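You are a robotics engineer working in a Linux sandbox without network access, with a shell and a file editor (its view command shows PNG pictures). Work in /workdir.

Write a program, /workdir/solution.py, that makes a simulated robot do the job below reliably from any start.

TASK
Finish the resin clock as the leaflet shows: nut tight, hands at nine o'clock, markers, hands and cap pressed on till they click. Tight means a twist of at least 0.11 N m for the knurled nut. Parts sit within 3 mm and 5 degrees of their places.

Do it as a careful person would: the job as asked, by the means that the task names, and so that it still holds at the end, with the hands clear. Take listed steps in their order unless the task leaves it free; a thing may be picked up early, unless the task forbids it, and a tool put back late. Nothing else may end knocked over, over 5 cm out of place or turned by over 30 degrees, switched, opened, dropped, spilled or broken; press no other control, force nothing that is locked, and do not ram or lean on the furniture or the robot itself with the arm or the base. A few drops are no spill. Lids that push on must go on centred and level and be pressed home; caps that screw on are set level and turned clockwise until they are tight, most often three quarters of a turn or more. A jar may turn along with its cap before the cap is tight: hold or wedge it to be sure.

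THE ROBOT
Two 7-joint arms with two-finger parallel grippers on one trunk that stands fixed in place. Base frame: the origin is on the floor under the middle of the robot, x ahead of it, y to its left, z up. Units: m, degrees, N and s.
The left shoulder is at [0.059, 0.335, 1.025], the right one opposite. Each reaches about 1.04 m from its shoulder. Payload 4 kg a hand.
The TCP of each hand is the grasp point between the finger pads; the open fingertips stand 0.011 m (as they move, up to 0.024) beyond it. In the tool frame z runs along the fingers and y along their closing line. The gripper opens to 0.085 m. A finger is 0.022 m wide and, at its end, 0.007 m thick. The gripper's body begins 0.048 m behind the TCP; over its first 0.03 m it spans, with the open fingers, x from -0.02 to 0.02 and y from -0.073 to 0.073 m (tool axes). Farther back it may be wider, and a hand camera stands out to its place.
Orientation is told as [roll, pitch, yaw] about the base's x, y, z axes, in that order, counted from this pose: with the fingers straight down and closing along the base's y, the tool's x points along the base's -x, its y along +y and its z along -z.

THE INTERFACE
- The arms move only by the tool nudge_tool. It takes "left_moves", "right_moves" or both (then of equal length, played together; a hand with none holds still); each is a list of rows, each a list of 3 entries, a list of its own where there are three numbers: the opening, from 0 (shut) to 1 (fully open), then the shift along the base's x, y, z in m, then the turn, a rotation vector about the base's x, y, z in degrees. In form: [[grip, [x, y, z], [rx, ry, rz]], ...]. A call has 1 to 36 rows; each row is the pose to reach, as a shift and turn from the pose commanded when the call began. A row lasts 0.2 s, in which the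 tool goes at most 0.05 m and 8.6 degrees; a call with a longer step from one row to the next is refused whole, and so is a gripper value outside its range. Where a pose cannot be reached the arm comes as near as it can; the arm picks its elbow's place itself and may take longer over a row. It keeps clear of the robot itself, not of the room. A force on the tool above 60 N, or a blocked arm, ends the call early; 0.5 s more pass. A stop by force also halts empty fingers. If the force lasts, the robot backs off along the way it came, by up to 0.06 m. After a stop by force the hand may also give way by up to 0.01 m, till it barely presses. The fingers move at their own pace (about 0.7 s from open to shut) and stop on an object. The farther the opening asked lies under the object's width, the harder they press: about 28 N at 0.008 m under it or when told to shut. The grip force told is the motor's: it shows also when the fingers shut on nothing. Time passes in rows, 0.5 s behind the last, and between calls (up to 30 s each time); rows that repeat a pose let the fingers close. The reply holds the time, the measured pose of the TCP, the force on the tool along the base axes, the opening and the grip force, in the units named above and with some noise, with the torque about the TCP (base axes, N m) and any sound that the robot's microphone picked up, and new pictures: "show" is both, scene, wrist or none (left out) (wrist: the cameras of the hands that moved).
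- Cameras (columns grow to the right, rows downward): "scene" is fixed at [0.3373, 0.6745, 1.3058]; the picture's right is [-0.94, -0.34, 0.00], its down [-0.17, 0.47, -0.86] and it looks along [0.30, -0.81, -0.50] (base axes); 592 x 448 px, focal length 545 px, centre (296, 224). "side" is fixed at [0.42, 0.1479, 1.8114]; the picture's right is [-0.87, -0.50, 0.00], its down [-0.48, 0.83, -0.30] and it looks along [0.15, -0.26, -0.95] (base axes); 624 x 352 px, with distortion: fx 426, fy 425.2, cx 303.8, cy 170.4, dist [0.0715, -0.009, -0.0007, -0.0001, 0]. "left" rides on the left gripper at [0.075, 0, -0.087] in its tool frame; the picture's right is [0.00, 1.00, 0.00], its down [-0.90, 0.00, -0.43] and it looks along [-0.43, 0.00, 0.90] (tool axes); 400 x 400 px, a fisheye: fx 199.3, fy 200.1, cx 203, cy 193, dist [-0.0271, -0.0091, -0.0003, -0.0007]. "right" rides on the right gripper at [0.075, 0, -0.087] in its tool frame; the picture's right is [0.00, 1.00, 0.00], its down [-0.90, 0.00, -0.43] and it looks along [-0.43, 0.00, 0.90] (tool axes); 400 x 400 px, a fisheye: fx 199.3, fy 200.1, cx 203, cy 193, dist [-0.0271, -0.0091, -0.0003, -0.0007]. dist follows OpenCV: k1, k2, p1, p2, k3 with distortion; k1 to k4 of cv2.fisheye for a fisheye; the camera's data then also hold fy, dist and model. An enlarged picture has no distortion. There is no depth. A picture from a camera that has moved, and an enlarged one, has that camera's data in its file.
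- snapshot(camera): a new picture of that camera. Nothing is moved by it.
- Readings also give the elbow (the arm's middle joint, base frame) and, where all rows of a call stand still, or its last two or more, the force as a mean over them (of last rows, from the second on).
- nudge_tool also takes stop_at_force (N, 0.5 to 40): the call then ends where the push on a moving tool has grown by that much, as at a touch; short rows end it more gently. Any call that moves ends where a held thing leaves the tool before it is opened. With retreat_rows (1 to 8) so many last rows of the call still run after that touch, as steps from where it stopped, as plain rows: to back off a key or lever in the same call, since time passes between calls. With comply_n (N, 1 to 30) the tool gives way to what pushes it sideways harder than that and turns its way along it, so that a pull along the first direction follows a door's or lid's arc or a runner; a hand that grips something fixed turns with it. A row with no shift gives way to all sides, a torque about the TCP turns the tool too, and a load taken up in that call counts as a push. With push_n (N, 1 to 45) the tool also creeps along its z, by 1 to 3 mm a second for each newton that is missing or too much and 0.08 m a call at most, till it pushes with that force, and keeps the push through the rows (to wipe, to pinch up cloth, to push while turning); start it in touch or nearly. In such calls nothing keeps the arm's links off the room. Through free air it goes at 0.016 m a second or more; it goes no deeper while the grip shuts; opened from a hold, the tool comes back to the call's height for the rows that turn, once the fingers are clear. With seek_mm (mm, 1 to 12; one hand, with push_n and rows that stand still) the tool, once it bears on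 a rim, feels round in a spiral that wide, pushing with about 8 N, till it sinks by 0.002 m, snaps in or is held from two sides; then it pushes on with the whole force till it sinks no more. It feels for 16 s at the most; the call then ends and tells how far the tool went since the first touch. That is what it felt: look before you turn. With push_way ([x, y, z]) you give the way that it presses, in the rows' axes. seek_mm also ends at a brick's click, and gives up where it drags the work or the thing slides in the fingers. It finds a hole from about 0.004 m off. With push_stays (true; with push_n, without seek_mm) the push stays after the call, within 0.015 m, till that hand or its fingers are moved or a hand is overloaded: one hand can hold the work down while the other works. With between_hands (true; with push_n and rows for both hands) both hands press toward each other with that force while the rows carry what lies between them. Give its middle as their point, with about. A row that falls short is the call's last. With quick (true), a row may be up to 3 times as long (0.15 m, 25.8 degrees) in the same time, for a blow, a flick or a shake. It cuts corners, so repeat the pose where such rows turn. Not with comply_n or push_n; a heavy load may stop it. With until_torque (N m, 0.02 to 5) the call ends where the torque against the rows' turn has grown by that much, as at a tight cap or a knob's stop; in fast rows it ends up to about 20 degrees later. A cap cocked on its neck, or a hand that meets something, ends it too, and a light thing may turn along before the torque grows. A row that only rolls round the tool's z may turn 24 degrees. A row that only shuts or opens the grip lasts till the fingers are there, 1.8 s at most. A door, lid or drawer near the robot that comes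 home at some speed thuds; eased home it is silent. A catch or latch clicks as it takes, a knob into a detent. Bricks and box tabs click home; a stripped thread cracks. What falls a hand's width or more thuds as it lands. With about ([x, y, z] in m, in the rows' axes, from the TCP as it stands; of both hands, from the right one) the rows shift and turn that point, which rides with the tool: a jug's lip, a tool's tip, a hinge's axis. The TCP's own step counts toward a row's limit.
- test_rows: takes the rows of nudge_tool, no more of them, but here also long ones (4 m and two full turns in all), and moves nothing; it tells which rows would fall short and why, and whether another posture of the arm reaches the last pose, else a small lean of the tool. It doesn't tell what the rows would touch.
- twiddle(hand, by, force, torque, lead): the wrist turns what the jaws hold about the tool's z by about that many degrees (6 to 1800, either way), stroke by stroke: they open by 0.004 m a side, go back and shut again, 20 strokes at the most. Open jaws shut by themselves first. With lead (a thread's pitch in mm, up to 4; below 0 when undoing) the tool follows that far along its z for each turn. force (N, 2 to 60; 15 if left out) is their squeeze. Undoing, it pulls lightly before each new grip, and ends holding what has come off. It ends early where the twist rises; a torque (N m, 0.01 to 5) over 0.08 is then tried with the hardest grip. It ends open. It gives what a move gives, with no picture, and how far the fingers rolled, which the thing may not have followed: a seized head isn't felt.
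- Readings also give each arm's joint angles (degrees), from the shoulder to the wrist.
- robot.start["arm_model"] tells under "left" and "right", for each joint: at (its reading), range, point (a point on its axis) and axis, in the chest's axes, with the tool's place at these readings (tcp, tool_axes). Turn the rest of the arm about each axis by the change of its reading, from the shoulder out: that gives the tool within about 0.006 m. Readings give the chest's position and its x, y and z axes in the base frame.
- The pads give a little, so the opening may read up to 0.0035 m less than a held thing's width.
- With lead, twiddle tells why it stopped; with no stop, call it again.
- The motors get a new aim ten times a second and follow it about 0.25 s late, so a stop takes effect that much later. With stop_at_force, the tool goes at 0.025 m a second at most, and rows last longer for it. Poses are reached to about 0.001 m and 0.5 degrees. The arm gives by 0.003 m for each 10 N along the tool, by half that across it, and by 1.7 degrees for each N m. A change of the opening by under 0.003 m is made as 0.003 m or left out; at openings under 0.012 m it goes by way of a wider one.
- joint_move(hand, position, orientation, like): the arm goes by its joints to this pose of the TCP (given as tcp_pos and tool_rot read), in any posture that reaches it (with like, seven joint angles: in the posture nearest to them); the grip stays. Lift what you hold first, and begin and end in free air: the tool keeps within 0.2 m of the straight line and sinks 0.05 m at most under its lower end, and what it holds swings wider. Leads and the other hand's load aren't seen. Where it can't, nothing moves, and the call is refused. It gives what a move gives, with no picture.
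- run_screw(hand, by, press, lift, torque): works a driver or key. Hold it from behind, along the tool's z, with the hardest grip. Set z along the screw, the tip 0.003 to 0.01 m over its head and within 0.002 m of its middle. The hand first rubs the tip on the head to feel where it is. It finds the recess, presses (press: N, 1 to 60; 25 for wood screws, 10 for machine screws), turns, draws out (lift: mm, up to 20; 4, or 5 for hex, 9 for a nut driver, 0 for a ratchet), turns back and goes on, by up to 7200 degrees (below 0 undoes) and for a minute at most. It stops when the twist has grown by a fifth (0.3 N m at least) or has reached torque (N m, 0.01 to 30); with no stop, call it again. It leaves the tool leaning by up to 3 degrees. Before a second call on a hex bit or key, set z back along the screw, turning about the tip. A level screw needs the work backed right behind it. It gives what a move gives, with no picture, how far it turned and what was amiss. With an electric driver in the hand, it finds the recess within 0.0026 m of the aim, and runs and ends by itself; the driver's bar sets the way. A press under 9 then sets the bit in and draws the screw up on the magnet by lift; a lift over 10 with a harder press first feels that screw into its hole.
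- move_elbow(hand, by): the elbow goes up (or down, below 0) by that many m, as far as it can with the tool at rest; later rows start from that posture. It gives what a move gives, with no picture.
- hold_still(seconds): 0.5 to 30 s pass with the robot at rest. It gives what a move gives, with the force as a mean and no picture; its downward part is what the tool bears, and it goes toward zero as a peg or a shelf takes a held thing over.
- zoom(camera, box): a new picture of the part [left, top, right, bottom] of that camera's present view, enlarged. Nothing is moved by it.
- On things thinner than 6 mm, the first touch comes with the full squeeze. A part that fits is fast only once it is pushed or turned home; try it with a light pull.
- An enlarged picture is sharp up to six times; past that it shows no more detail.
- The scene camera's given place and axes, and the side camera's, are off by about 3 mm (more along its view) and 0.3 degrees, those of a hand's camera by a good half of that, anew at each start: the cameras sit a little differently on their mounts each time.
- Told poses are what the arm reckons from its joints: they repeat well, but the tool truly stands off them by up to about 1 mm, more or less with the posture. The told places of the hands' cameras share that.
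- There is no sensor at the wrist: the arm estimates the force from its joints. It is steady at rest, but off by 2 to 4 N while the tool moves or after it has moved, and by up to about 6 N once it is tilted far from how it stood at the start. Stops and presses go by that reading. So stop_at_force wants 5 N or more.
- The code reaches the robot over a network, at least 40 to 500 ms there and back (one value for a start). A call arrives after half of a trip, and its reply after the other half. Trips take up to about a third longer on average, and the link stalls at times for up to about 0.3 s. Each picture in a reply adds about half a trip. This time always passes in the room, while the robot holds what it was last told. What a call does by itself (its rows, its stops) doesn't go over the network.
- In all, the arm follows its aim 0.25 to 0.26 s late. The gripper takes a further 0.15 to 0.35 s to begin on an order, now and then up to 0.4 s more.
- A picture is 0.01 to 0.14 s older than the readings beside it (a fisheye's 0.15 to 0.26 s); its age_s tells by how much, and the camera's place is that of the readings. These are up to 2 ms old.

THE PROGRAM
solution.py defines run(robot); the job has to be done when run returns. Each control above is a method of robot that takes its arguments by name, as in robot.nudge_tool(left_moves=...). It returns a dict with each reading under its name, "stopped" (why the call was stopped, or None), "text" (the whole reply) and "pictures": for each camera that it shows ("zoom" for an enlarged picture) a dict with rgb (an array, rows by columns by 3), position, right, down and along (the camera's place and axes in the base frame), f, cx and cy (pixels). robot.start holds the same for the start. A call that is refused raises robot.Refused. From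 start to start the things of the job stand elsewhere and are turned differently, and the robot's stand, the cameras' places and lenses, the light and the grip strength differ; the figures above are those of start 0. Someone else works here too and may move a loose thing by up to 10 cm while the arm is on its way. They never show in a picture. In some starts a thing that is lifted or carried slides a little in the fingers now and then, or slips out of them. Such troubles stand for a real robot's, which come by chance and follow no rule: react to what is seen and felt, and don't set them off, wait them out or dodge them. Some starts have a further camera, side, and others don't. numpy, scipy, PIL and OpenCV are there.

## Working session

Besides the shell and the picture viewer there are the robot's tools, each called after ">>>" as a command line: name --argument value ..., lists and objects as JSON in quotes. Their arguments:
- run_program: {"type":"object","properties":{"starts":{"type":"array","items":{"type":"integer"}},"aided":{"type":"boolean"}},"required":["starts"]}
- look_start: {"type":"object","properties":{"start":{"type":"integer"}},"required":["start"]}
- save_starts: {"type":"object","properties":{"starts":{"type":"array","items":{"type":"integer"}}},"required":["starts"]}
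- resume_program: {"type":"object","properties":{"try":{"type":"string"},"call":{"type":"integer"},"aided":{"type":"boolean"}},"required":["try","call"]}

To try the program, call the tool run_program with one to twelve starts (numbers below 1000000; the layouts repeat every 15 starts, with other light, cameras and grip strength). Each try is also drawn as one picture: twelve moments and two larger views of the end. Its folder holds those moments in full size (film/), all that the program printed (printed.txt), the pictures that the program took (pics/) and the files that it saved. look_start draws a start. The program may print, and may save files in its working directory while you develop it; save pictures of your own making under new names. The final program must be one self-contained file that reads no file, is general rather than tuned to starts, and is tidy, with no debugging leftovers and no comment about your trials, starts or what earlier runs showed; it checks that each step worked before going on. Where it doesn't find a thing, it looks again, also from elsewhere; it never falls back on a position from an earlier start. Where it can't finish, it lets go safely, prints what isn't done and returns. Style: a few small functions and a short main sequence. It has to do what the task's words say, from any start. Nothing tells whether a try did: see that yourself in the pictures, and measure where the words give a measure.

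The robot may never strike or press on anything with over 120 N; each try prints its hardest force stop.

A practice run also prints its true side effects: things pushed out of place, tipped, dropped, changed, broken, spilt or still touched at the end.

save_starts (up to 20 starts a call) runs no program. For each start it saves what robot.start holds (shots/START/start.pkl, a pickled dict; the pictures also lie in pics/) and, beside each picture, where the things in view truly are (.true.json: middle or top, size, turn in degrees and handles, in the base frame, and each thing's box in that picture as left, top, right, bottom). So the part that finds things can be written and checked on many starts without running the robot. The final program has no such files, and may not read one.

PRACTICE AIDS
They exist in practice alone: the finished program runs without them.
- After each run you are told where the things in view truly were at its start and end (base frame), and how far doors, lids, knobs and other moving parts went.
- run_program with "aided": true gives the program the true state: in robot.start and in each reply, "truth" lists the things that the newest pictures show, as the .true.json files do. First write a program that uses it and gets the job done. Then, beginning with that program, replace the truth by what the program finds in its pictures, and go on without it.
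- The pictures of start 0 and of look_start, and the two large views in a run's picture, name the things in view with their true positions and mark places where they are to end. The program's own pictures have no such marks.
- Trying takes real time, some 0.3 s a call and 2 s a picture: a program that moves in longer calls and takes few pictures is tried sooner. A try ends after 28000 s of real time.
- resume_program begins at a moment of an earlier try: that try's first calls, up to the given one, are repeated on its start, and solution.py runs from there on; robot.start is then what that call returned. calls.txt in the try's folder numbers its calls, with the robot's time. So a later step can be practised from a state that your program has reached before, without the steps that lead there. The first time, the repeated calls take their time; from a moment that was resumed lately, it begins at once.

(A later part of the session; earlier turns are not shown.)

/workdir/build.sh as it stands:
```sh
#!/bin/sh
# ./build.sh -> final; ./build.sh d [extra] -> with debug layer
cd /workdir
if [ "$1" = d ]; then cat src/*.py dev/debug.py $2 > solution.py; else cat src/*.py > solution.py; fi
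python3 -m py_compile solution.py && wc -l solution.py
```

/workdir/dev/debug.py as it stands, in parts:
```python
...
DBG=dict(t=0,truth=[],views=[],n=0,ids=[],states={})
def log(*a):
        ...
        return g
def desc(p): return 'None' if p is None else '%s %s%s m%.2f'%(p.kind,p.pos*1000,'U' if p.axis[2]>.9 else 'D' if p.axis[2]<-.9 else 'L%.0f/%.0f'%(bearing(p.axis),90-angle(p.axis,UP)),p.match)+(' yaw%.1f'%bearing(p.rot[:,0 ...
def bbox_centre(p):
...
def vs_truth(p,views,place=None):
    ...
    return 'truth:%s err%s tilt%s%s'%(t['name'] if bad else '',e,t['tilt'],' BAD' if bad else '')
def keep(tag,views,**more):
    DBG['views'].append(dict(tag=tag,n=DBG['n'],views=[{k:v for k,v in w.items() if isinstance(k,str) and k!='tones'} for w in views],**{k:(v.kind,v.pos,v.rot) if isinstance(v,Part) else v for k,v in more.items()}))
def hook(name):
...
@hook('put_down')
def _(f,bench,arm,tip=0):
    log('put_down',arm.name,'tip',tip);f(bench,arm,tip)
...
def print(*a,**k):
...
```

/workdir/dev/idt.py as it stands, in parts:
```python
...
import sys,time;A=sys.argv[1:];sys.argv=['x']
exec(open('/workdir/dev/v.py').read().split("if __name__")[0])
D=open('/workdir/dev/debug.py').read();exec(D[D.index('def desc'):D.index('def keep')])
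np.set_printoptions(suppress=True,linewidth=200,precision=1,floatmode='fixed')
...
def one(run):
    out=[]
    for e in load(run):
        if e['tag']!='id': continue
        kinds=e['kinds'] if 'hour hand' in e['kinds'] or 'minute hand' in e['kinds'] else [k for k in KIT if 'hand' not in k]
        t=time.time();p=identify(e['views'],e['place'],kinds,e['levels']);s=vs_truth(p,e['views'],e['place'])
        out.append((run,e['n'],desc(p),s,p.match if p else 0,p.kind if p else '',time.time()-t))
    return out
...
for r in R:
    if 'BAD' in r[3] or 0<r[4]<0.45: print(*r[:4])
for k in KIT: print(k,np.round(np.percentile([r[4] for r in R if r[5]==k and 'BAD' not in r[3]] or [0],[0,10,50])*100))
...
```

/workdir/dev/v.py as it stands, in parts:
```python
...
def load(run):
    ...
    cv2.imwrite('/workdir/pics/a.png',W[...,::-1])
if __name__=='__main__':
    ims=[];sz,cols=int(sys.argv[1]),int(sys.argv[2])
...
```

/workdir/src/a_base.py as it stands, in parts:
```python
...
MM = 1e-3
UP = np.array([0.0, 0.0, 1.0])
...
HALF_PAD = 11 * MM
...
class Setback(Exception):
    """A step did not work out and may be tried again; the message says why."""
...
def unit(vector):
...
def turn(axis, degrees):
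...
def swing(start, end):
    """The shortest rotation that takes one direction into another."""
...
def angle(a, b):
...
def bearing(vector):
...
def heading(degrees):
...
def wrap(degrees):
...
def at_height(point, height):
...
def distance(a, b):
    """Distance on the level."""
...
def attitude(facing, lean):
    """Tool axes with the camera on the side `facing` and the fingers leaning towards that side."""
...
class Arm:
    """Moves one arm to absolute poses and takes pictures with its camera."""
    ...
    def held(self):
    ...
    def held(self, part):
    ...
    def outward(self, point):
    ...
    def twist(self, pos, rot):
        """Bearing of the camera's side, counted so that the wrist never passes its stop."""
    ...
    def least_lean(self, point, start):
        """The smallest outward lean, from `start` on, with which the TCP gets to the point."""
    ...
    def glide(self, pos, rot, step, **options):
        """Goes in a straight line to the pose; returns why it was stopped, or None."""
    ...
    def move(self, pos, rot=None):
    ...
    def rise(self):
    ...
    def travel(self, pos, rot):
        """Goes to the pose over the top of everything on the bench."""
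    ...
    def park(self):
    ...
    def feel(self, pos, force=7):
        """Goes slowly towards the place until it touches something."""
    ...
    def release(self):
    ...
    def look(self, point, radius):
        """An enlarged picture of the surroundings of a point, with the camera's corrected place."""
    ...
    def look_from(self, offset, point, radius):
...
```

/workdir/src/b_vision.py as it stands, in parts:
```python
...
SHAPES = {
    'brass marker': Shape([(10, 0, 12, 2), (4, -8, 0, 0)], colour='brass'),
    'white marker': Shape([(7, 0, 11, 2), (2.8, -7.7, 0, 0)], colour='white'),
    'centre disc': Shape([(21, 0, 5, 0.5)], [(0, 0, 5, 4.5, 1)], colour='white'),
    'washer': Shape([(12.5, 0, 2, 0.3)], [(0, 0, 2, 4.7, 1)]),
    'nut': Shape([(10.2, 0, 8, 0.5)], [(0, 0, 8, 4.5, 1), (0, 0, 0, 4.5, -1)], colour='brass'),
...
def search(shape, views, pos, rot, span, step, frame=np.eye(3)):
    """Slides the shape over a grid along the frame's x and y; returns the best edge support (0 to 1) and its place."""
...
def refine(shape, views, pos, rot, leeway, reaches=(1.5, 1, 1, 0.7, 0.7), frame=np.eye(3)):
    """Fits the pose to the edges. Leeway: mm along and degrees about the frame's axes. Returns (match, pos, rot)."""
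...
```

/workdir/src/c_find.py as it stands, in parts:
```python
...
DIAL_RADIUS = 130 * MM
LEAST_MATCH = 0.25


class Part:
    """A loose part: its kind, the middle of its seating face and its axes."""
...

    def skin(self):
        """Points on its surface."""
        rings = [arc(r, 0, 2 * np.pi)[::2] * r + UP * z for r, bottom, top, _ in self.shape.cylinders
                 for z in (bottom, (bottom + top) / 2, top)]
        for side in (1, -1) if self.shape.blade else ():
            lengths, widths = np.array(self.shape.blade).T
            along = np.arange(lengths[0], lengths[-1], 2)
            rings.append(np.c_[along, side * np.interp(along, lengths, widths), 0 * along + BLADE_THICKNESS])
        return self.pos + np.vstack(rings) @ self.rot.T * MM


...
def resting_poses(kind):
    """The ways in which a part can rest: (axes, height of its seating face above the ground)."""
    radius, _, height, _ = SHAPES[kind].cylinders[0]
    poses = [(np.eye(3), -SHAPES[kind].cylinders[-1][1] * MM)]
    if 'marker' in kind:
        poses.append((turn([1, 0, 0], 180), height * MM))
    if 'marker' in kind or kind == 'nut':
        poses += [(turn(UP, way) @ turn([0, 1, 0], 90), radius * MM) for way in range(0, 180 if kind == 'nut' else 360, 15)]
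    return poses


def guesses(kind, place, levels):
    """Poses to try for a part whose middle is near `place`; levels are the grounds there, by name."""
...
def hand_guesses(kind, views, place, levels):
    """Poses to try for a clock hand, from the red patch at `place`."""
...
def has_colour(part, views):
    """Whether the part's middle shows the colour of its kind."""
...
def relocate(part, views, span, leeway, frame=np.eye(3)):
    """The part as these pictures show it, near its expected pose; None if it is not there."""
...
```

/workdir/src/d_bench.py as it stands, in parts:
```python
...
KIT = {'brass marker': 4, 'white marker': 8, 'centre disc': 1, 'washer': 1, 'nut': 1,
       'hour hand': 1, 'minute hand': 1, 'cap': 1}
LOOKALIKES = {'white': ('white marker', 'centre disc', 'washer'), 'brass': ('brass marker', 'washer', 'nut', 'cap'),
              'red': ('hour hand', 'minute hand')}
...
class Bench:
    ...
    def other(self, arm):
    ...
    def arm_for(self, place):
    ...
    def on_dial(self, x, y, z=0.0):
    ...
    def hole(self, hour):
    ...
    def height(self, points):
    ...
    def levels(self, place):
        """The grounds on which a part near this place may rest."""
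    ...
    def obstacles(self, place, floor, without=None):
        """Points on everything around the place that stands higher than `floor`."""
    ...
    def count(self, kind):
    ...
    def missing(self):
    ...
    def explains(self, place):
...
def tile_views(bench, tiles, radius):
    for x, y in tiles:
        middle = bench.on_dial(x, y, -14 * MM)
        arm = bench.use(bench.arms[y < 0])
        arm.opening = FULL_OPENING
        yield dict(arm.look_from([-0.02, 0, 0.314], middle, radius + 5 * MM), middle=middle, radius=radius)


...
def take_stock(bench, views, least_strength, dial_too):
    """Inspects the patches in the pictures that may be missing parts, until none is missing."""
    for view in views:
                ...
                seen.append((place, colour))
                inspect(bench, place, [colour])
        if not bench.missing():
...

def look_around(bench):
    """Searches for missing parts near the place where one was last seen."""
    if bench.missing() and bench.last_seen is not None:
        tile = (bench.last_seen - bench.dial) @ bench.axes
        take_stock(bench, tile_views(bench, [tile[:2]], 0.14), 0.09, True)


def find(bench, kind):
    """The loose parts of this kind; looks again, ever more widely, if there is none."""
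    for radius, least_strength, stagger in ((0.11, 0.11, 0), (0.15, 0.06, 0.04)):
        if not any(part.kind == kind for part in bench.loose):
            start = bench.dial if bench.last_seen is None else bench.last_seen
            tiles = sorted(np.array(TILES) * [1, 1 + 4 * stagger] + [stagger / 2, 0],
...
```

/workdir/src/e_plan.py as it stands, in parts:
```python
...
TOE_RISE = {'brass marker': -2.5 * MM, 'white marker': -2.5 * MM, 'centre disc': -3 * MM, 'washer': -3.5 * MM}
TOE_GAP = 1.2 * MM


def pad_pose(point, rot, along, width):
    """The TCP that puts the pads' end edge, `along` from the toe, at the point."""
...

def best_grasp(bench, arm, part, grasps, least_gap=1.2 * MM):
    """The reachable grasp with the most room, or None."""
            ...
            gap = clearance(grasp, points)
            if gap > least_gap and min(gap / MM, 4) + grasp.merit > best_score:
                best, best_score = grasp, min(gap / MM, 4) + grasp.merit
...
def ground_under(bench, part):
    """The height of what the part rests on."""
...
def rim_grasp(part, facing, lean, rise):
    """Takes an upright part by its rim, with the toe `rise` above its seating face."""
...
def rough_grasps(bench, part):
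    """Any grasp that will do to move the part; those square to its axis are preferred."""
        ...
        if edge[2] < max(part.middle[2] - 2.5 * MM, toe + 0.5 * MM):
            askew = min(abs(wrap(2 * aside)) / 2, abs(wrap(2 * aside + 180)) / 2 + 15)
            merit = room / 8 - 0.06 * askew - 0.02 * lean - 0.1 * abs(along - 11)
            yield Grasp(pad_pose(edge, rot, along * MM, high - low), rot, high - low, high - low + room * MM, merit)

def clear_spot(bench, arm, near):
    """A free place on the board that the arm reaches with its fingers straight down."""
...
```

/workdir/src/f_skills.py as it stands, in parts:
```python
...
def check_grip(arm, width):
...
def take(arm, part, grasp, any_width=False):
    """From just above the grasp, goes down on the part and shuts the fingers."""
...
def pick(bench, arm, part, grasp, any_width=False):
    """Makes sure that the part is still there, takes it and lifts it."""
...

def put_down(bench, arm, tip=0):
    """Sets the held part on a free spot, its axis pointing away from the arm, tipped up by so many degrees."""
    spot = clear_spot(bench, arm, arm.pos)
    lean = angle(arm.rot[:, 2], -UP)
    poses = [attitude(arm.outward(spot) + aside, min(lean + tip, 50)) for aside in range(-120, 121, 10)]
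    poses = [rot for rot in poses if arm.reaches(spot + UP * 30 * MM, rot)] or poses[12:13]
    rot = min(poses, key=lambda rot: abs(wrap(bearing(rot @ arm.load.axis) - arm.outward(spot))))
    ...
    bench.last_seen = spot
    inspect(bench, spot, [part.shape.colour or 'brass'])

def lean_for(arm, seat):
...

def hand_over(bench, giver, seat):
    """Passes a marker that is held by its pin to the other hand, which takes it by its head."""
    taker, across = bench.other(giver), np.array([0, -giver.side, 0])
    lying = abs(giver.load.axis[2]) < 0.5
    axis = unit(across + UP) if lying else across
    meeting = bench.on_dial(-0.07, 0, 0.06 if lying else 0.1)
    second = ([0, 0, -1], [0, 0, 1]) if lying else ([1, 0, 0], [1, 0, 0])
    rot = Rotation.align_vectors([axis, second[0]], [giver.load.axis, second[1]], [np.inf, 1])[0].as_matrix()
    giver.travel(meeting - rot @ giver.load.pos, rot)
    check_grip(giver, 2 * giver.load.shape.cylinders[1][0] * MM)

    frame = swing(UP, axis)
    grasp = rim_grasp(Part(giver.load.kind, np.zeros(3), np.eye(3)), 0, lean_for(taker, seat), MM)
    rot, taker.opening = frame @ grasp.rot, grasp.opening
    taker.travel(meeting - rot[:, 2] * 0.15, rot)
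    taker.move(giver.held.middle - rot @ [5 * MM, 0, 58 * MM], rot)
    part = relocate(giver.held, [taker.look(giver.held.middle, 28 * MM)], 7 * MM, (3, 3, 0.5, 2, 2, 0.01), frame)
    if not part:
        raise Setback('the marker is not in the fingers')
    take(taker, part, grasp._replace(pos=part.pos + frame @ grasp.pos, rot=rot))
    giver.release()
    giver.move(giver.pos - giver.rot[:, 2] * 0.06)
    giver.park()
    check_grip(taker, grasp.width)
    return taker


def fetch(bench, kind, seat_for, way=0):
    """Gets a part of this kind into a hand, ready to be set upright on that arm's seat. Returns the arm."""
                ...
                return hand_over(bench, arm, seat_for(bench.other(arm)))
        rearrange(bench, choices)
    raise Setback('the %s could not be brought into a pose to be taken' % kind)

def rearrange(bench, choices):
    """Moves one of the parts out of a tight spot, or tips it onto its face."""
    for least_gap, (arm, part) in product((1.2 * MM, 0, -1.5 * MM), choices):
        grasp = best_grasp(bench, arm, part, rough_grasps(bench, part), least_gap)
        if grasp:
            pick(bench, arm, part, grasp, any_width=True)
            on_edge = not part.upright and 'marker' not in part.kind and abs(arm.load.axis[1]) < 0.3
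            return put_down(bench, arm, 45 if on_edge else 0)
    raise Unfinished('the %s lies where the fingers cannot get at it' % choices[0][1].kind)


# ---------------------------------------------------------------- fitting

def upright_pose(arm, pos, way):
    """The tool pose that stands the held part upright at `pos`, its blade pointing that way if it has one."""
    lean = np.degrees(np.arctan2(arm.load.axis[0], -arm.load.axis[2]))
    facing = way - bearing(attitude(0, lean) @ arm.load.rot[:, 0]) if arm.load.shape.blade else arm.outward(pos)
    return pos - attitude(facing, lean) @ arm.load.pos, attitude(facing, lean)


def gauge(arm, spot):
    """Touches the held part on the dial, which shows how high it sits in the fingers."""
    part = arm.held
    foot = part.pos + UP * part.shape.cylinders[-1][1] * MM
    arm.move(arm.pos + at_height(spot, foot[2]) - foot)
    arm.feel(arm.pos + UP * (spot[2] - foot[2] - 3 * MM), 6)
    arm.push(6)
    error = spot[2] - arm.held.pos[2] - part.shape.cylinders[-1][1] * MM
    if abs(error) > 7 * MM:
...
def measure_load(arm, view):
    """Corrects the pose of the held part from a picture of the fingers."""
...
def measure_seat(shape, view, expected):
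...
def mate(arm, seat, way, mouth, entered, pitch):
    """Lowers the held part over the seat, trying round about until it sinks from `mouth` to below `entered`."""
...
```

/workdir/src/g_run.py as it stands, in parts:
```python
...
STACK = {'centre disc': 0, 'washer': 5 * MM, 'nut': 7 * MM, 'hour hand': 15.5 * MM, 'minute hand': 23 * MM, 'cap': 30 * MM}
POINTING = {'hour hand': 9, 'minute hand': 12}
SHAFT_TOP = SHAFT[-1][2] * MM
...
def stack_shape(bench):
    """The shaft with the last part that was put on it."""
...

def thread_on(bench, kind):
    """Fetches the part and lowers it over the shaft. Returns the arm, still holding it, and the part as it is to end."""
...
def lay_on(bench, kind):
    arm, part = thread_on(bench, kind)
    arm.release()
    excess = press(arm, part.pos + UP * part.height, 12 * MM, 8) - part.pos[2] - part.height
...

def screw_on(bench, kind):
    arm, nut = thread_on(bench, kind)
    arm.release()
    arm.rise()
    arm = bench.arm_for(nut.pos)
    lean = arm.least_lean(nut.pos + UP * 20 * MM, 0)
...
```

View /workdir/pics/a.png

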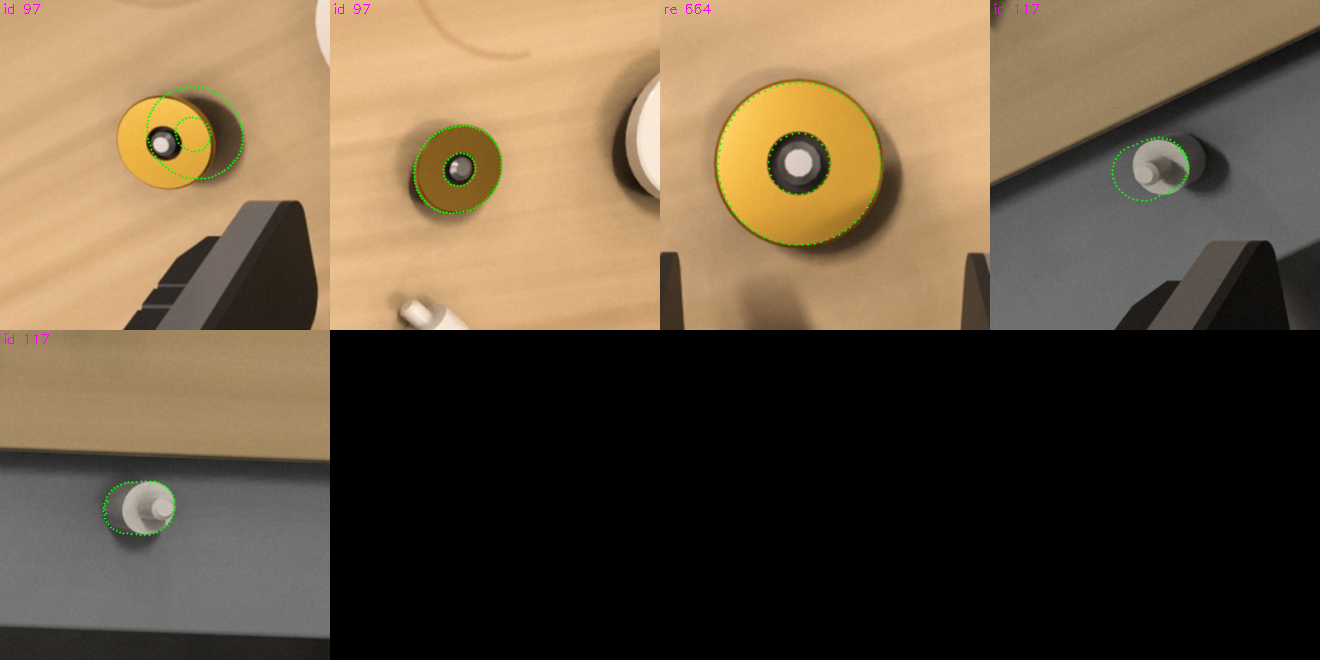

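```bash
cd /workdir && cat > /tmp/a.py <<'EOF'
import sys;sys.argv=['x']
exec(open('/workdir/dev/v.py').read().split("if __name__")[0])
D=open('/workdir/dev/debug.py').read();exec(D[D.index('def desc'):D.index('def keep')])
np.set_printoptions(suppress=True,linewidth=200,precision=2,floatmode='fixed')
for run,n in(('022_start7',97),('022_start0',101),('022_start3',117),('022_start9',109)):
    e=[e for e in load(run) if e['tag']=='id' and e['n']==n][0];views=e['views'];print(run,n,e['levels'])
    R=[]
    for kind in [k for k in KIT if 'hand' not in k]:
        shape=SHAPES[kind]
        found = [(*search(shape, views, pos, rot, 9*MM + shape.cylinders[0][0] * MM / 3, MM), rot) for pos, rot in guesses(kind,e['place'],e['levels'])]
        for s, pos, rot in sorted(found, key=lambda hit: -hit[0])[:4]:
            spin = 8 if shape.blade or abs(rot[2, 2]) < 0.5 else 0.01
            m, pos, rot = refine(shape, views, pos, rot, (3, 3, 1, 1, 1, spin))
            ms=np.array([refine(shape,[v],pos,rot,(.3,.3,.01,.01,.01,.01),(0.8,0.7))[0] for v in views])
            p=Part(kind,pos,rot,m)
            if has_colour(p,views): R.append((m,'%.2f'%s,desc(p),ms,vs_truth(p,views,e['place'])))
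    for r in sorted(R,key=lambda r:-r[0])[:5]: print('  ',*r[1:])
EOF
python3 /tmp/a.py
```

```text
022_start7 97 {'board': np.float64(0.7519045953505864)}
   0.66 washer [784.61  96.64 752.53]U m0.47 [0.39 0.65] truth:brass washer err[-0.41 -3.34 -7.47] tilt0 BAD
   0.86 washer [785.39 100.66 759.40]U m0.47 [0.70 0.52] truth: err[ 0.38  0.66 -0.60] tilt0
   0.51 brass marker [784.34 106.11 761.37]L-83/-0 m0.44 [0.42 0.47] truth:brass washer err[-0.41  4.13  0.37] tilt0 BAD
   0.57 brass marker [785.20 100.94 765.20]D m0.44 [0.41 0.47] truth:brass washer err[0.21 0.90 2.20] tilt0 BAD
   0.50 brass marker [784.05 106.11 761.38]L-80/-0 m0.43 [0.42 0.47] truth:brass washer err[-0.60  4.14  0.38] tilt0 BAD
022_start0 101 {'board': np.float64(0.7519974289833933)}
   0.62 washer [785.76 145.62 752.51]U m0.51 [0.31 0.70] truth:brass washer err[ 0.76 -4.40 -7.49] tilt0 BAD
   0.85 washer [784.68 150.21 759.75]U m0.50 [0.66 0.52] truth: err[-0.31  0.23 -0.25] tilt0
   0.57 brass marker [785.30 150.33 765.32]D m0.47 [0.43 0.50] truth:brass washer err[0.29 0.32 2.32] tilt0 BAD
   0.51 brass marker [784.71 145.08 761.27]L85/1 m0.46 [0.44 0.49] truth:brass washer err[-0.13 -2.93  0.30] tilt0 BAD
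   0.52 brass marker [785.58 155.34 760.85]L-98/1 m0.41 [0.30 0.50] truth:brass washer err[ 0.30  3.36 -0.12] tilt0 BAD
022_start3 117 {'table': np.float64(0.7397974289833933)}
   0.57 white marker [535.74 238.19 746.22]U m0.57 [0.49 0.81] truth:white marker err[-0.24  3.20 -1.13] tilt180 BAD
   0.58 white marker [535.67 235.63 750.98]D m0.53 [0.75 0.77] truth: err[-0.33  0.62  0.33] tilt180
   0.52 white marker [536.54 231.01 746.19]L102/0 m0.43 [0.41 0.48] truth:white marker err[ 0.19 -2.38 -2.80] tilt180 BAD
   0.49 white marker [538.16 231.61 746.56]L123/-0 m0.39 [0.40 0.38] truth:white marker err[ 1.28 -2.00 -2.45] tilt180 BAD
   0.34 washer [538.07 232.11 739.60]U m0.33 [0.35 0.30] truth:white marker err[ 2.07 -2.88 -8.40] tilt180 BAD
022_start9 109 {'board': np.float64(0.7515474289833934)}
   0.83 nut [783.17 292.24 751.01]U m0.61 [0.67 0.69] truth: err[-0.81 -0.79 -0.99] tilt0
   0.57 cap [779.75 293.68 752.41]U m0.47 [0.43 0.48] truth:knurled nut err[-4.25  0.66  2.16] tilt0 BAD
   0.46 nut [782.79 286.90 759.95]L80/-0 m0.44 [0.49 0.38] truth:knurled nut err[-0.49 -2.16  3.93] tilt0 BAD
   0.54 brass marker [783.22 289.91 764.30]D m0.42 [0.48 0.38] truth:knurled nut err[-0.80 -3.10  6.30] tilt0 BAD
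   0.49 nut [784.53 287.31 760.99]L104/0 m0.37 [0.40 0.34] truth:knurled nut err[-0.47 -1.82  5.00] tilt0 BAD
```

```bash
cd /workdir && cat > /tmp/sub.py <<'EOF'
def sub(f,a,b,n=1):
    f='/workdir/'+f;s=open(f).read();assert s.count(a)>=1,(f,a);open(f,'w').write(s.replace(a,b) if n==0 else s.replace(a,b,n))
def fn(f,name,new):
    """replace a top-level function"""
    import re
    f='/workdir/'+f;s=open(f).read();m=re.search(r'^def %s\(.*?(?=^\S|\Z)'%name,s,re.S|re.M) ;assert m,name
    a=m.start();m2=re.search(r'\n\n\n|\Z',s[a:]);b=a+m2.start()
    open(f,'w').write(s[:a]+new.strip('\n')+(s[b:] if s[b:].strip() else '\n'))
EOF
cp /tmp/sub.py dev/sub.py; python3 - <<'EOF'
exec(open('/workdir/dev/sub.py').read())
fn('src/c_find.py','identify','''
def identify(views, place, kinds, levels):
    """The part of one of these kinds that explains every one of the pictures best, or None."""
    fits = []
    for kind in kinds:
        shape = SHAPES[kind]
        tried = hand_guesses(kind, views, place, levels) if shape.blade else guesses(kind, place, levels)
        found = [(*search(shape, views, pos, rot, (9 + shape.cylinders[0][0] / 3) * MM, MM), rot) for pos, rot in tried]
        for support, pos, rot in sorted(found, key=lambda hit: -hit[0])[:4]:
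            spin = 8 if shape.blade or abs(rot[2, 2]) < 0.5 else 0.01
            pos, rot = refine(shape, views, pos, rot, (3, 3, 0.7, 1, 1, spin))[1:]
            matches = [refine(shape, [view], pos, rot, (0.3, 0.3) + (0.01,) * 4, (0.8, 0.7))[0] for view in views]
            fits.append(Part(kind, pos, rot, np.prod([support, *matches]) ** (1 / (1 + len(views)))))
    return max((part for part in fits if part.match > LEAST_IDENTITY and has_colour(part, views)),
               key=lambda part: part.match, default=None)
''')
sub('src/c_find.py',"LEAST_MATCH = 0.25\n","LEAST_MATCH, LEAST_IDENTITY = 0.25, 0.5\n")
sub('src/d_bench.py',"bench.arms[y < 0]","bench.arms[int(y < 0)]")
EOF
sed -i 's/0<r\[4\]<0.45/r[4]<0.6/' dev/idt.py; OMP_NUM_THREADS=1 python3 dev/idt.py 022 019
```

```text
022_start0 89 white marker [559.1  70.0 758.8]L162/-1 m0.53 truth: err[ 0.5  0.5 -0.2] tilt92
022_start0 121 white marker [554.7 101.3 758.5]L62/-0 m0.57 truth: err[ 0.5 -0.2 -0.5] tilt92
022_start6 88 None truth:white marker err[ 1.8 -0.5 -0.8] tilt180 BAD
022_start6 93 centre disc [785.5  29.3 760.6]U m0.56 truth: err[ 0.5 -0.7  1.1] tilt0
022_start7 88 None truth:white marker err[5.9 2.6 0.9] tilt92 BAD
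022_start7 158 brass marker [ 580.6 -628.4  752.3]D m0.59 truth: err[ 0.6 -1.4  0.3] tilt180
022_start7 489 white marker [657.4 -18.6 758.4]L-32/-0 m0.57 truth: err[ 0.8 -1.5 -0.6] tilt92
022_start9 89 white marker [519.9  78.6 745.4]L38/-0 m0.54 truth: err[ 0.2 -0.4 -1.6] tilt92
brass marker [59.0 65.0 78.0]
white marker [53.0 62.0 70.0]
centre disc [56.0 66.0 79.0]
washer [66.0 67.0 69.0]
nut [73.0 73.0 75.0]
hour hand [69.0 70.0 71.0]
minute hand [74.0 74.0 75.0]
cap [81.0 81.0 85.0]
140 time 2.2461073585918974
```

```bash
cd /workdir && python3 dev/v.py 330 4 022_start6 88 022_start7 88 022_start0 89 022_start9 89; grep -h "^8[89]/" runs/022_start[6790]/log.txt | cut -c1-150
```

```text
89/165 identify [554.1  72.9] white marker [559.1  69.9 758.8]L162/-1 m0.57 truth: err[ 0.5  0.4 -0.3] tilt92
88/127 identify [536.8 -44.5] white marker [535.2 -44.1 752.4]D m0.52 truth: err[ 0.3 -0.1  1.7] tilt180
88/132 identify [620.9 -25.4] white marker [614.7 -29.4 759.6]L7/-1 m0.45 truth: err[ 1.4 -1.2  0.5] tilt92
89/134 identify [523.3  84.0] white marker [519.9  78.6 745.3]L38/-0 m0.62 truth: err[ 0.2 -0.4 -1.7] tilt92
```

View /workdir/pics/a.png

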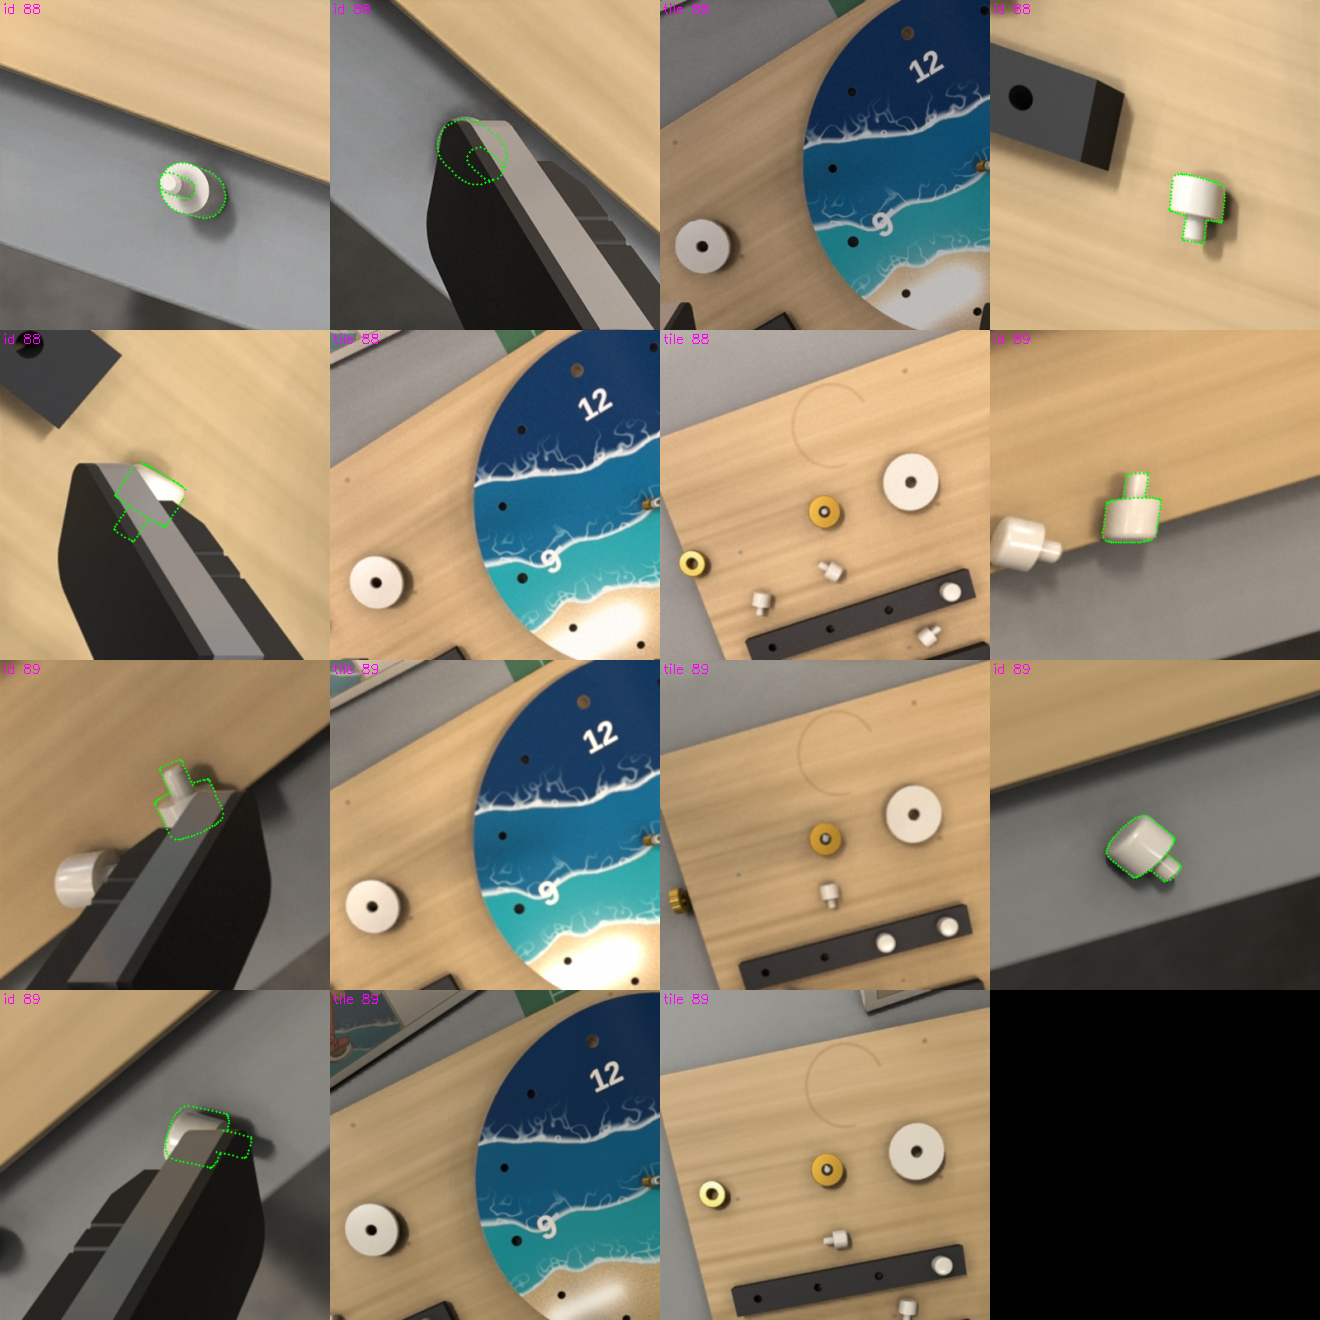

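```bash
cd /workdir && sed -n '358,370p' runs/022_start9/calls.txt | cut -c1-260; ls runs/022_start9/film; sed -n '160,168p' runs/022_start3/calls.txt | cut -c1-200; tail -22 runs/022_start3/log.txt | head -8 | cut -c1-200; grep -A6 "step brass marker 1" runs/022_start3/log.txt | cut -c1-200; cat runs/022_start9/printed.txt | head
```

```text
358 545.4 s nudge_tool
359 549.0 s nudge_tool
360 552.0 s nudge_tool
361 553.5 s nudge_tool
362 553.6 s zoom
363 555.0 s nudge_tool
364 557.8 s nudge_tool
365 559.0 s nudge_tool
366 560.2 s nudge_tool
367 561.5 s nudge_tool
00_0s.png
01_22s.png
02_48s.png
03_84s.png
04_112s.png
05_145s.png
06_187s.png
07_237s.png
08_294s.png
09_383s.png
10_473s.png
11_562s.png
160 251.2 s nudge_tool
161 251.4 s zoom
162 252.9 s nudge_tool
163 255.8 s nudge_tool
164 257.1 s nudge_tool
165 258.4 s nudge_tool
166 259.7 s nudge_tool
    ~~~~~~~~~~~^^^^^^^
  File "solution.py", line 792, in look_around
    take_stock(bench, tile_views(bench, [tile[:2]], 0.14), 0.09, True)
    ~~~~~~~~~~^^^^^^^^^^^^^^^^^^^^^^^^^^^^^^^^^^^^^^^^^^^^^^^^^^^^^^^^
  File "solution.py", line 1308, in <lambda>
    f=globals()[name];globals()[name]=lambda *a,**k:h(f,*a,**k)
                                                    ~^^^^^^^^^^
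  File "solution.py", line 1324, in _
158/246 == step brass marker 1
158/246 pick right brass marker [ 588.8 -350.8  759.6]U m0.74 twist 0 lean 15 open 30 
161/251   relocate brass marker [ 588.6 -350.9  759.4]U m0.83 shift [-0.2 -0.2 -0.1] turn 0.0 truth: err[-0.4  0.1 -0.6] tilt0
164/257   take right off [-0.3  0.0 -0.3] w19.7 F [ 0.2 -0.3 -1.7]
165/258     ~ nudge_tool stopped in row 4 (right hand): the held thing left the tool; the commanded pose is now the measured one
165/258 !! brass marker: stopped in row 4 (right hand): the held thing left the tool; the commanded pose is now the measured one; trying again
166/260 take_stock 0.09 missing ['brass marker']
```

View /workdir/runs/022_start9/film.png

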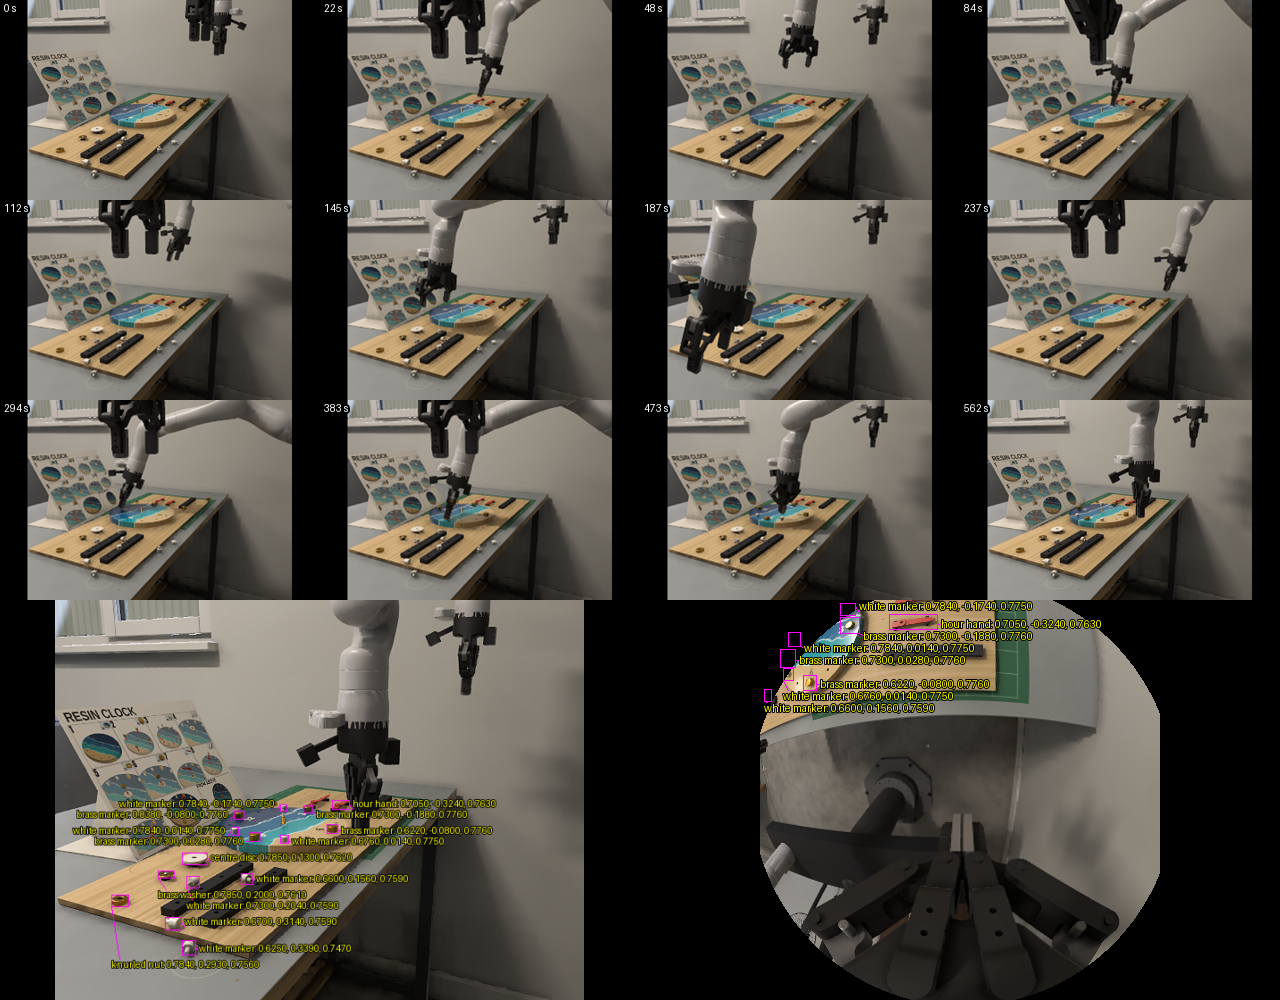

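```bash
cd /workdir && python3 - <<'EOF'
exec(open('/workdir/dev/sub.py').read())
sub('src/c_find.py','''    def skin(self):''','''    def flipped(self):
        return Part(self.kind, self.pos + self.axis * self.height, self.rot * [1, -1, -1])

    def skin(self):''')
sub('src/c_find.py',"""    if 'marker' in kind or kind == 'nut':
""","""    if 'marker' in kind or kind in ('nut', 'cap'):
""")
fn('src/d_bench.py','inspect','''
def inspect(bench, place, red):
    """Looks at a place from two sides and notes the part that lies there; only the hands are red."""
    arm = bench.arm_for(place)
    arm.opening = 14 * MM
    place = at_height(place, bench.height(place) + 8 * MM)
    eyes = [at_height(place + bench.axes[:, 1] * side * 0.12, bench.dial[2] + 0.19) for side in (1, -1)]
    eyes.sort(key=lambda eye: distance(eye, arm.pos))
    views = [arm.look_from(eye - place, place, 0.09 if red else 0.036) for eye in eyes]
    kinds = [kind for kind in KIT if bench.count(kind) < KIT[kind] and red == (kind in LOOKALIKES['red'])]
    part = identify(views, place, kinds, bench.levels(place))
    if part and not bench.explains(part.middle):
        bench.loose.append(part)
''')
sub('src/d_bench.py',"inspect(bench, place, [colour])","inspect(bench, place, colour == 'red')")
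fn('src/d_bench.py','look_around','''
def look_around(bench):
    """Checks the parts near the place where one was last handled, and searches there for missing ones."""
    if bench.last_seen is not None:
        nearby = [part for part in bench.loose if distance(part.middle, bench.last_seen) < 0.11]
        bench.loose = [part for part in bench.loose if part not in nearby]
        for part in nearby:
            inspect(bench, part.middle, part.shape.colour == 'red')
        if bench.missing():
            tile = (bench.last_seen - bench.dial) @ bench.axes
            take_stock(bench, tile_views(bench, [tile[:2]], 0.14), 0.09, True)
''')
sub('src/f_skills.py',"inspect(bench, spot, [part.shape.colour or 'brass'])","inspect(bench, spot, part.shape.colour == 'red')")
fn('src/f_skills.py','hand_over','''
def hand_over(bench, giver, seat):
    """Passes a part that is held sideways or upside down to the other hand, which takes it from its top."""
    taker, across, width = bench.other(giver), np.array([0, -giver.side, 0]), giver.width
    lying = abs(giver.load.axis[2]) < 0.5
    axis = unit(across + UP) if lying else across
    meeting = bench.on_dial(-0.07, 0, 0.06 if lying else 0.1)
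    uppermost = [0, 0, -1] if lying else [1, 0, 0]
    rot = Rotation.align_vectors([axis, UP], [giver.load.axis, uppermost], [np.inf, 1])[0].as_matrix()
    giver.travel(meeting - rot @ giver.load.pos, rot)
    check_grip(giver, width)

    frame = swing(UP, axis)
    grasp = rim_grasp(Part(giver.load.kind, np.zeros(3), np.eye(3)), 0, lean_for(taker, seat), MM)
    rot, taker.opening = frame @ grasp.rot, grasp.opening
    taker.travel(meeting - rot[:, 2] * 0.15, rot)
    taker.move(giver.held.middle - rot @ [5 * MM, 0, 58 * MM], rot)
    part = relocate(giver.held, [taker.look(giver.held.middle, 28 * MM)], 7 * MM, (3, 3, 0.5, 2, 2, 0.01), frame)
    if not part:
        raise Setback('the %s is not in the fingers' % giver.load.kind)
    take(taker, part, grasp._replace(pos=part.pos + frame @ grasp.pos, rot=rot))
    giver.release()
    giver.move(giver.pos - giver.rot[:, 2] * 0.06)
    giver.park()
    check_grip(taker, grasp.width)
    return taker
''')
fn('src/f_skills.py','rearrange','''
def rearrange(bench, choices):
    """Moves one of the parts out of a tight spot, or tips it onto its face."""
    for arm, part in choices:
        grasp = best_grasp(bench, arm, part, rough_grasps(bench, part))
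        if grasp:
            pick(bench, arm, part, grasp, any_width=True)
            return put_down(bench, arm, 'marker' not in part.kind and arm.load.axis[0] > 0.7)
    part, way = max(product({part for _, part in choices}, range(0, 360, 15)), key=lambda drag: room_ahead(bench, *drag))
    drag(bench, part, way)


def drag(bench, part, way):
    """Rolls or slides the part a little way along under a fingertip."""
    arm = bench.arm_for(part.pos)
    bench.loose.remove(part)
    bench.last_seen = part.middle
    top = at_height(part.middle, part.skin()[:, 2].max())
    facing = min(way, way + 180, key=lambda facing: abs(wrap(facing - arm.outward(top))))
    lean = arm.least_lean(top + heading(way) * DRAG, 0)
    rot = turn(np.cross(heading(arm.outward(top)), UP), lean) @ attitude(facing, 0)
    arm.opening = 0
    arm.travel(pad_pose(top + UP * 10 * MM, rot, HALF_PAD, 0), rot)
    arm.feel(arm.pos - UP * 13 * MM, 5)
    arm.glide(arm.pos + heading(way) * DRAG, rot, 2 * MM, push_n=4, push_way=[0, 0, -1])
    arm.rise()
    look_around(bench)
''')
sub('src/e_plan.py','''def clear_spot(''','''def room_ahead(bench, part, way):
    """How freely the part would lie after being dragged that way, which must not lead off its level."""
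    floor, skin = ground_under(bench, part), part.skin()[::3]
    points = bench.obstacles(part.middle, floor, part)
    points = points[distance(points, part.middle) < 0.06]
    gaps = [distance(skin[:, None] + heading(way) * step * DRAG, points).min(initial=0.02) for step in (0.3, 0.6, 1)]
    return sum(gaps) - abs(bench.height(part.middle + heading(way) * 2 * DRAG) - floor)


def clear_spot(''')
sub('src/e_plan.py',"TOE_GAP = 1.2 * MM\n","TOE_GAP = 1.2 * MM\nDRAG = 20 * MM\n")
sub('src/e_plan.py',"def best_grasp(bench, arm, part, grasps, least_gap=1.2 * MM):","def best_grasp(bench, arm, part, grasps):")
sub('src/e_plan.py',"if gap > least_gap and","if gap > 1.2 * MM and")
sub('src/e_plan.py',"""            askew = min(abs(wrap(2 * aside)) / 2, abs(wrap(2 * aside + 180)) / 2 + 15)
""","""            askew = min(abs(wrap(aside)), abs(wrap(aside - 180)) + 10, abs(wrap(2 * aside + 180)) / 2 + 15)
""")
sub('src/f_skills.py','''def put_down(bench, arm, tip=0):
    """Sets the held part on a free spot, its axis pointing away from the arm, tipped up by so many degrees."""
    spot = clear_spot(bench, arm, arm.pos)
    lean = angle(arm.rot[:, 2], -UP)
    poses = [attitude(arm.outward(spot) + aside, min(lean + tip, 50)) for aside in range(-120, 121, 10)]
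''','''def put_down(bench, arm, tipped=False):
    """Sets the held part on a free spot with its axis pointing away from the arm; tipped, it falls onto its face."""
    spot = clear_spot(bench, arm, arm.pos)
    lean = 52 if tipped else min(angle(arm.rot[:, 2], -UP), 45)
    poses = [attitude(arm.outward(spot) + aside, lean) for aside in range(-120, 121, 10)]
''')
fn('src/g_run.py','thread_on','''
def pointing(bench, kind):
    return bearing(bench.hole(POINTING.get(kind, 12)) - bench.dial)


def thread_on(bench, arm):
    """Lowers the held part over the shaft and keeps hold of it. Returns the part as it is to end."""
    kind = arm.load.kind
    way = pointing(bench, kind)
    if kind == 'cap':
        spot = (bench.hole(4) + bench.hole(5)) / 4 + bench.dial / 2
        arm.travel(*upright_pose(arm, spot + UP * 15 * MM, way))
        gauge(arm, spot)
    pos, rot = upright_pose(arm, bench.dial + UP * (SHAFT_TOP + 9 * MM), way)
    arm.travel(pos + turn(UP, arm.twist(pos, rot)) @ [-24 * MM, 26 * MM, 0], rot)
    shaft = measure_seat(stack_shape(bench), arm.look(bench.dial + UP * 15 * MM, 30 * MM), bench.dial)
    measure_load(arm, arm.look(arm.held.skin().mean(0), 50 * MM if kind in POINTING else 30 * MM))
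    arm.clicked = False
    entered = SHAFT_TOP - 1.5 * MM if kind == 'cap' else min(STACK[kind] + 11 * MM, SHAFT_TOP - 6 * MM)
    shaft = mate(arm, shaft, way, SHAFT_TOP + (0 if kind == 'cap' else 4 * MM), entered, 1.5 * MM)
    bench.last_seen = shaft
    return Part(kind, shaft + UP * STACK[kind], turn(UP, way))


def fetch_for_shaft(bench, kind):
    return fetch(bench, kind, lambda arm: bench.dial, pointing(bench, kind))
''')
sub('src/g_run.py','''    arm, part = thread_on(bench, kind)
''','''    arm = fetch_for_shaft(bench, kind)
    part = thread_on(bench, arm)
''',0)
sub('src/g_run.py','''def screw_on(bench, kind):
    arm, nut = thread_on(bench, kind)
    arm.release()
    arm.rise()
''','''def start_nut(bench):
    """Sets the nut on the thread. It only takes hold with one face down; with the other it slides through."""
    arm = fetch_for_shaft(bench, 'nut')
    for _ in range(3):
        nut = thread_on(bench, arm)
        if arm.held.pos[2] > nut.pos[2] + 3 * MM:
            arm.release()
            arm.rise()
            return nut
        arm.rise()
        arm.load = arm.load.flipped()
        arm = hand_over(bench, arm, bench.dial)
    raise Setback('the nut does not take hold of the thread')


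def screw_on(bench, kind):
    nut = start_nut(bench)
''')
sub('dev/debug.py',"""def _(f,bench,arm,tip=0):""","""def _(f,bench,arm,tip=False):""")
EOF
cat >> dev/debug.py <<'EOF'
@hook('drag')
def _(f,bench,part,way):
    log('drag',desc(part),'way',way);f(bench,part,way)
EOF
cat > dev/e.py <<'EOF'
def experiment(robot):
    L,R=resume(robot);H=L;H.opening=0
    def tr():
        keep('x',[H.look(H.pos+H.rot[:,2]*0.018,0.025)])
        log('w%.1f'%(H.width*1000),H.pos*1000,[((np.array(t['centre'])-H.pos)@H.rot*1000,t['tilt'],t['yaw']) for t in DBG['truth'] if np.linalg.norm(t['centre']-H.pos)<0.15 and t['name'][0]=='w'][:3])
    tr()
    for k in range(5):
        s=H.glide(H.pos+UP*0.018,H.rot,0.04);tr()
        if s: break
EOF
./build.sh d dev/e.py; python3 -c "
import pickle
for r in('022_start0','022_start6','022_start9'): print(list(pickle.load(open('runs/'+r+'/states.pkl','rb'))))"
```

```text
1454 solution.py
[158, 184, 211, 238, 293, 320, 347, 385, 424, 464, 503, 542, 597, 621, 644]
[158, 184, 211, 238, 265, 293, 320, 358, 395, 449, 504]
[158, 184, 211, 238, 265, 293, 320, 357]
```

>>> resume_program --try "022_start9" --call 365 --aided true

```text
start 9: the program ran to its end; ended at 559 s after 0 calls; force stops 0; side effects: bc mark7 is still touched; picture: runs/023_start9/film.png
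truly, at the start (base frame, m): centre disc middle [0.785, 0.13, 0.762], turned -90.0 degrees; brass washer middle [0.785, 0.2, 0.761], turned -90.0 degrees; brass marker middle [0.553, -0.453, 0.762], turned 167.0 degrees; brass marker middle [0.56, -0.416, 0.762], turned 75.0 degrees; brass marker middle [0.553, -0.341, 0.762], turned 9.0 degrees; brass marker middle [0.607, -0.243, 0.762], turned -71.0 degrees; white marker middle [0.695, 0.125, 0.765], turned -90.0 degrees; white marker middle [0.66, 0.153, 0.759], turned -14.0 degrees; white marker middle [0.727, 0.204, 0.759], turned -90.0 degrees; white marker middle [0.669, 0.317, 0.759], turned -169.0 degrees; white marker middle [0.521, 0.08, 0.747], turned 139.0 degrees; white marker middle [0.54, 0.152, 0.75], turned -79.0 degrees; white marker middle [0.63, 0.225, 0.765], turned -90.0 degrees; white marker middle [0.625, 0.339, 0.747], turned -136.0 degrees; knurled nut middle [0.784, 0.293, 0.756], turned -126.0 degrees; hour hand middle [0.705, -0.324, 0.763], turned 90.0 degrees
truly, at the end (base frame, m): centre disc middle [0.785, 0.13, 0.762], turned -90.0 degrees; brass washer middle [0.785, 0.2, 0.761], turned -90.0 degrees; brass marker middle [0.622, -0.08, 0.776], turned -157.0 degrees; brass marker middle [0.838, -0.08, 0.776], turned 117.0 degrees; brass marker middle [0.73, -0.188, 0.776], turned 22.0 degrees; brass marker middle [0.73, 0.028, 0.776], turned -22.0 degrees; white marker middle [0.676, 0.014, 0.775], turned -99.0 degrees; white marker middle [0.66, 0.156, 0.759], turned 70.0 degrees; white marker middle [0.73, 0.204, 0.759], turned -8.0 degrees; white marker middle [0.67, 0.314, 0.759], turned -85.0 degrees; white marker middle [0.521, 0.08, 0.747], turned 135.0 degrees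; white marker middle [0.784, -0.174, 0.775], turned 87.0 degrees; white marker middle [0.784, 0.014, 0.775], turned -103.0 degrees; white marker middle [0.625, 0.339, 0.747], turned -136.0 degrees; knurled nut middle [0.784, 0.293, 0.756], turned -126.0 degrees; hour hand middle [0.705, -0.324, 0.763], turned 90.0 degrees
```

```bash
cd /workdir && cat runs/023_start9/log.txt | tail -12 | cut -c1-200
```

```text
0/0 CRASH Traceback (most recent call last):
  File "solution.py", line 1433, in run
    try: (globals().get('experiment') or _run)(Spy(robot))
         ~~~~~~~~~~~~~~~~~~~~~~~~~~~~~~~~~~~~~^^^^^^^^^^^^
  File "solution.py", line 1447, in experiment
    L,R=resume(robot);H=L;H.opening=0
        ^^^^^^
NameError: name 'resume' is not defined

0/0 real 0 s, cpu 1
```

```bash
cd /workdir && cat >> dev/debug.py <<'EOF'
def resume(robot):
    if not robot.start.get('pictures'): robot.start['pictures']={h:robot.snapshot(camera=h)['pictures'][h] for h in('left','right')}
    return Arm(robot,'left'),Arm(robot,'right')
EOF
./build.sh d dev/e.py
```

```text
1457 solution.py
```

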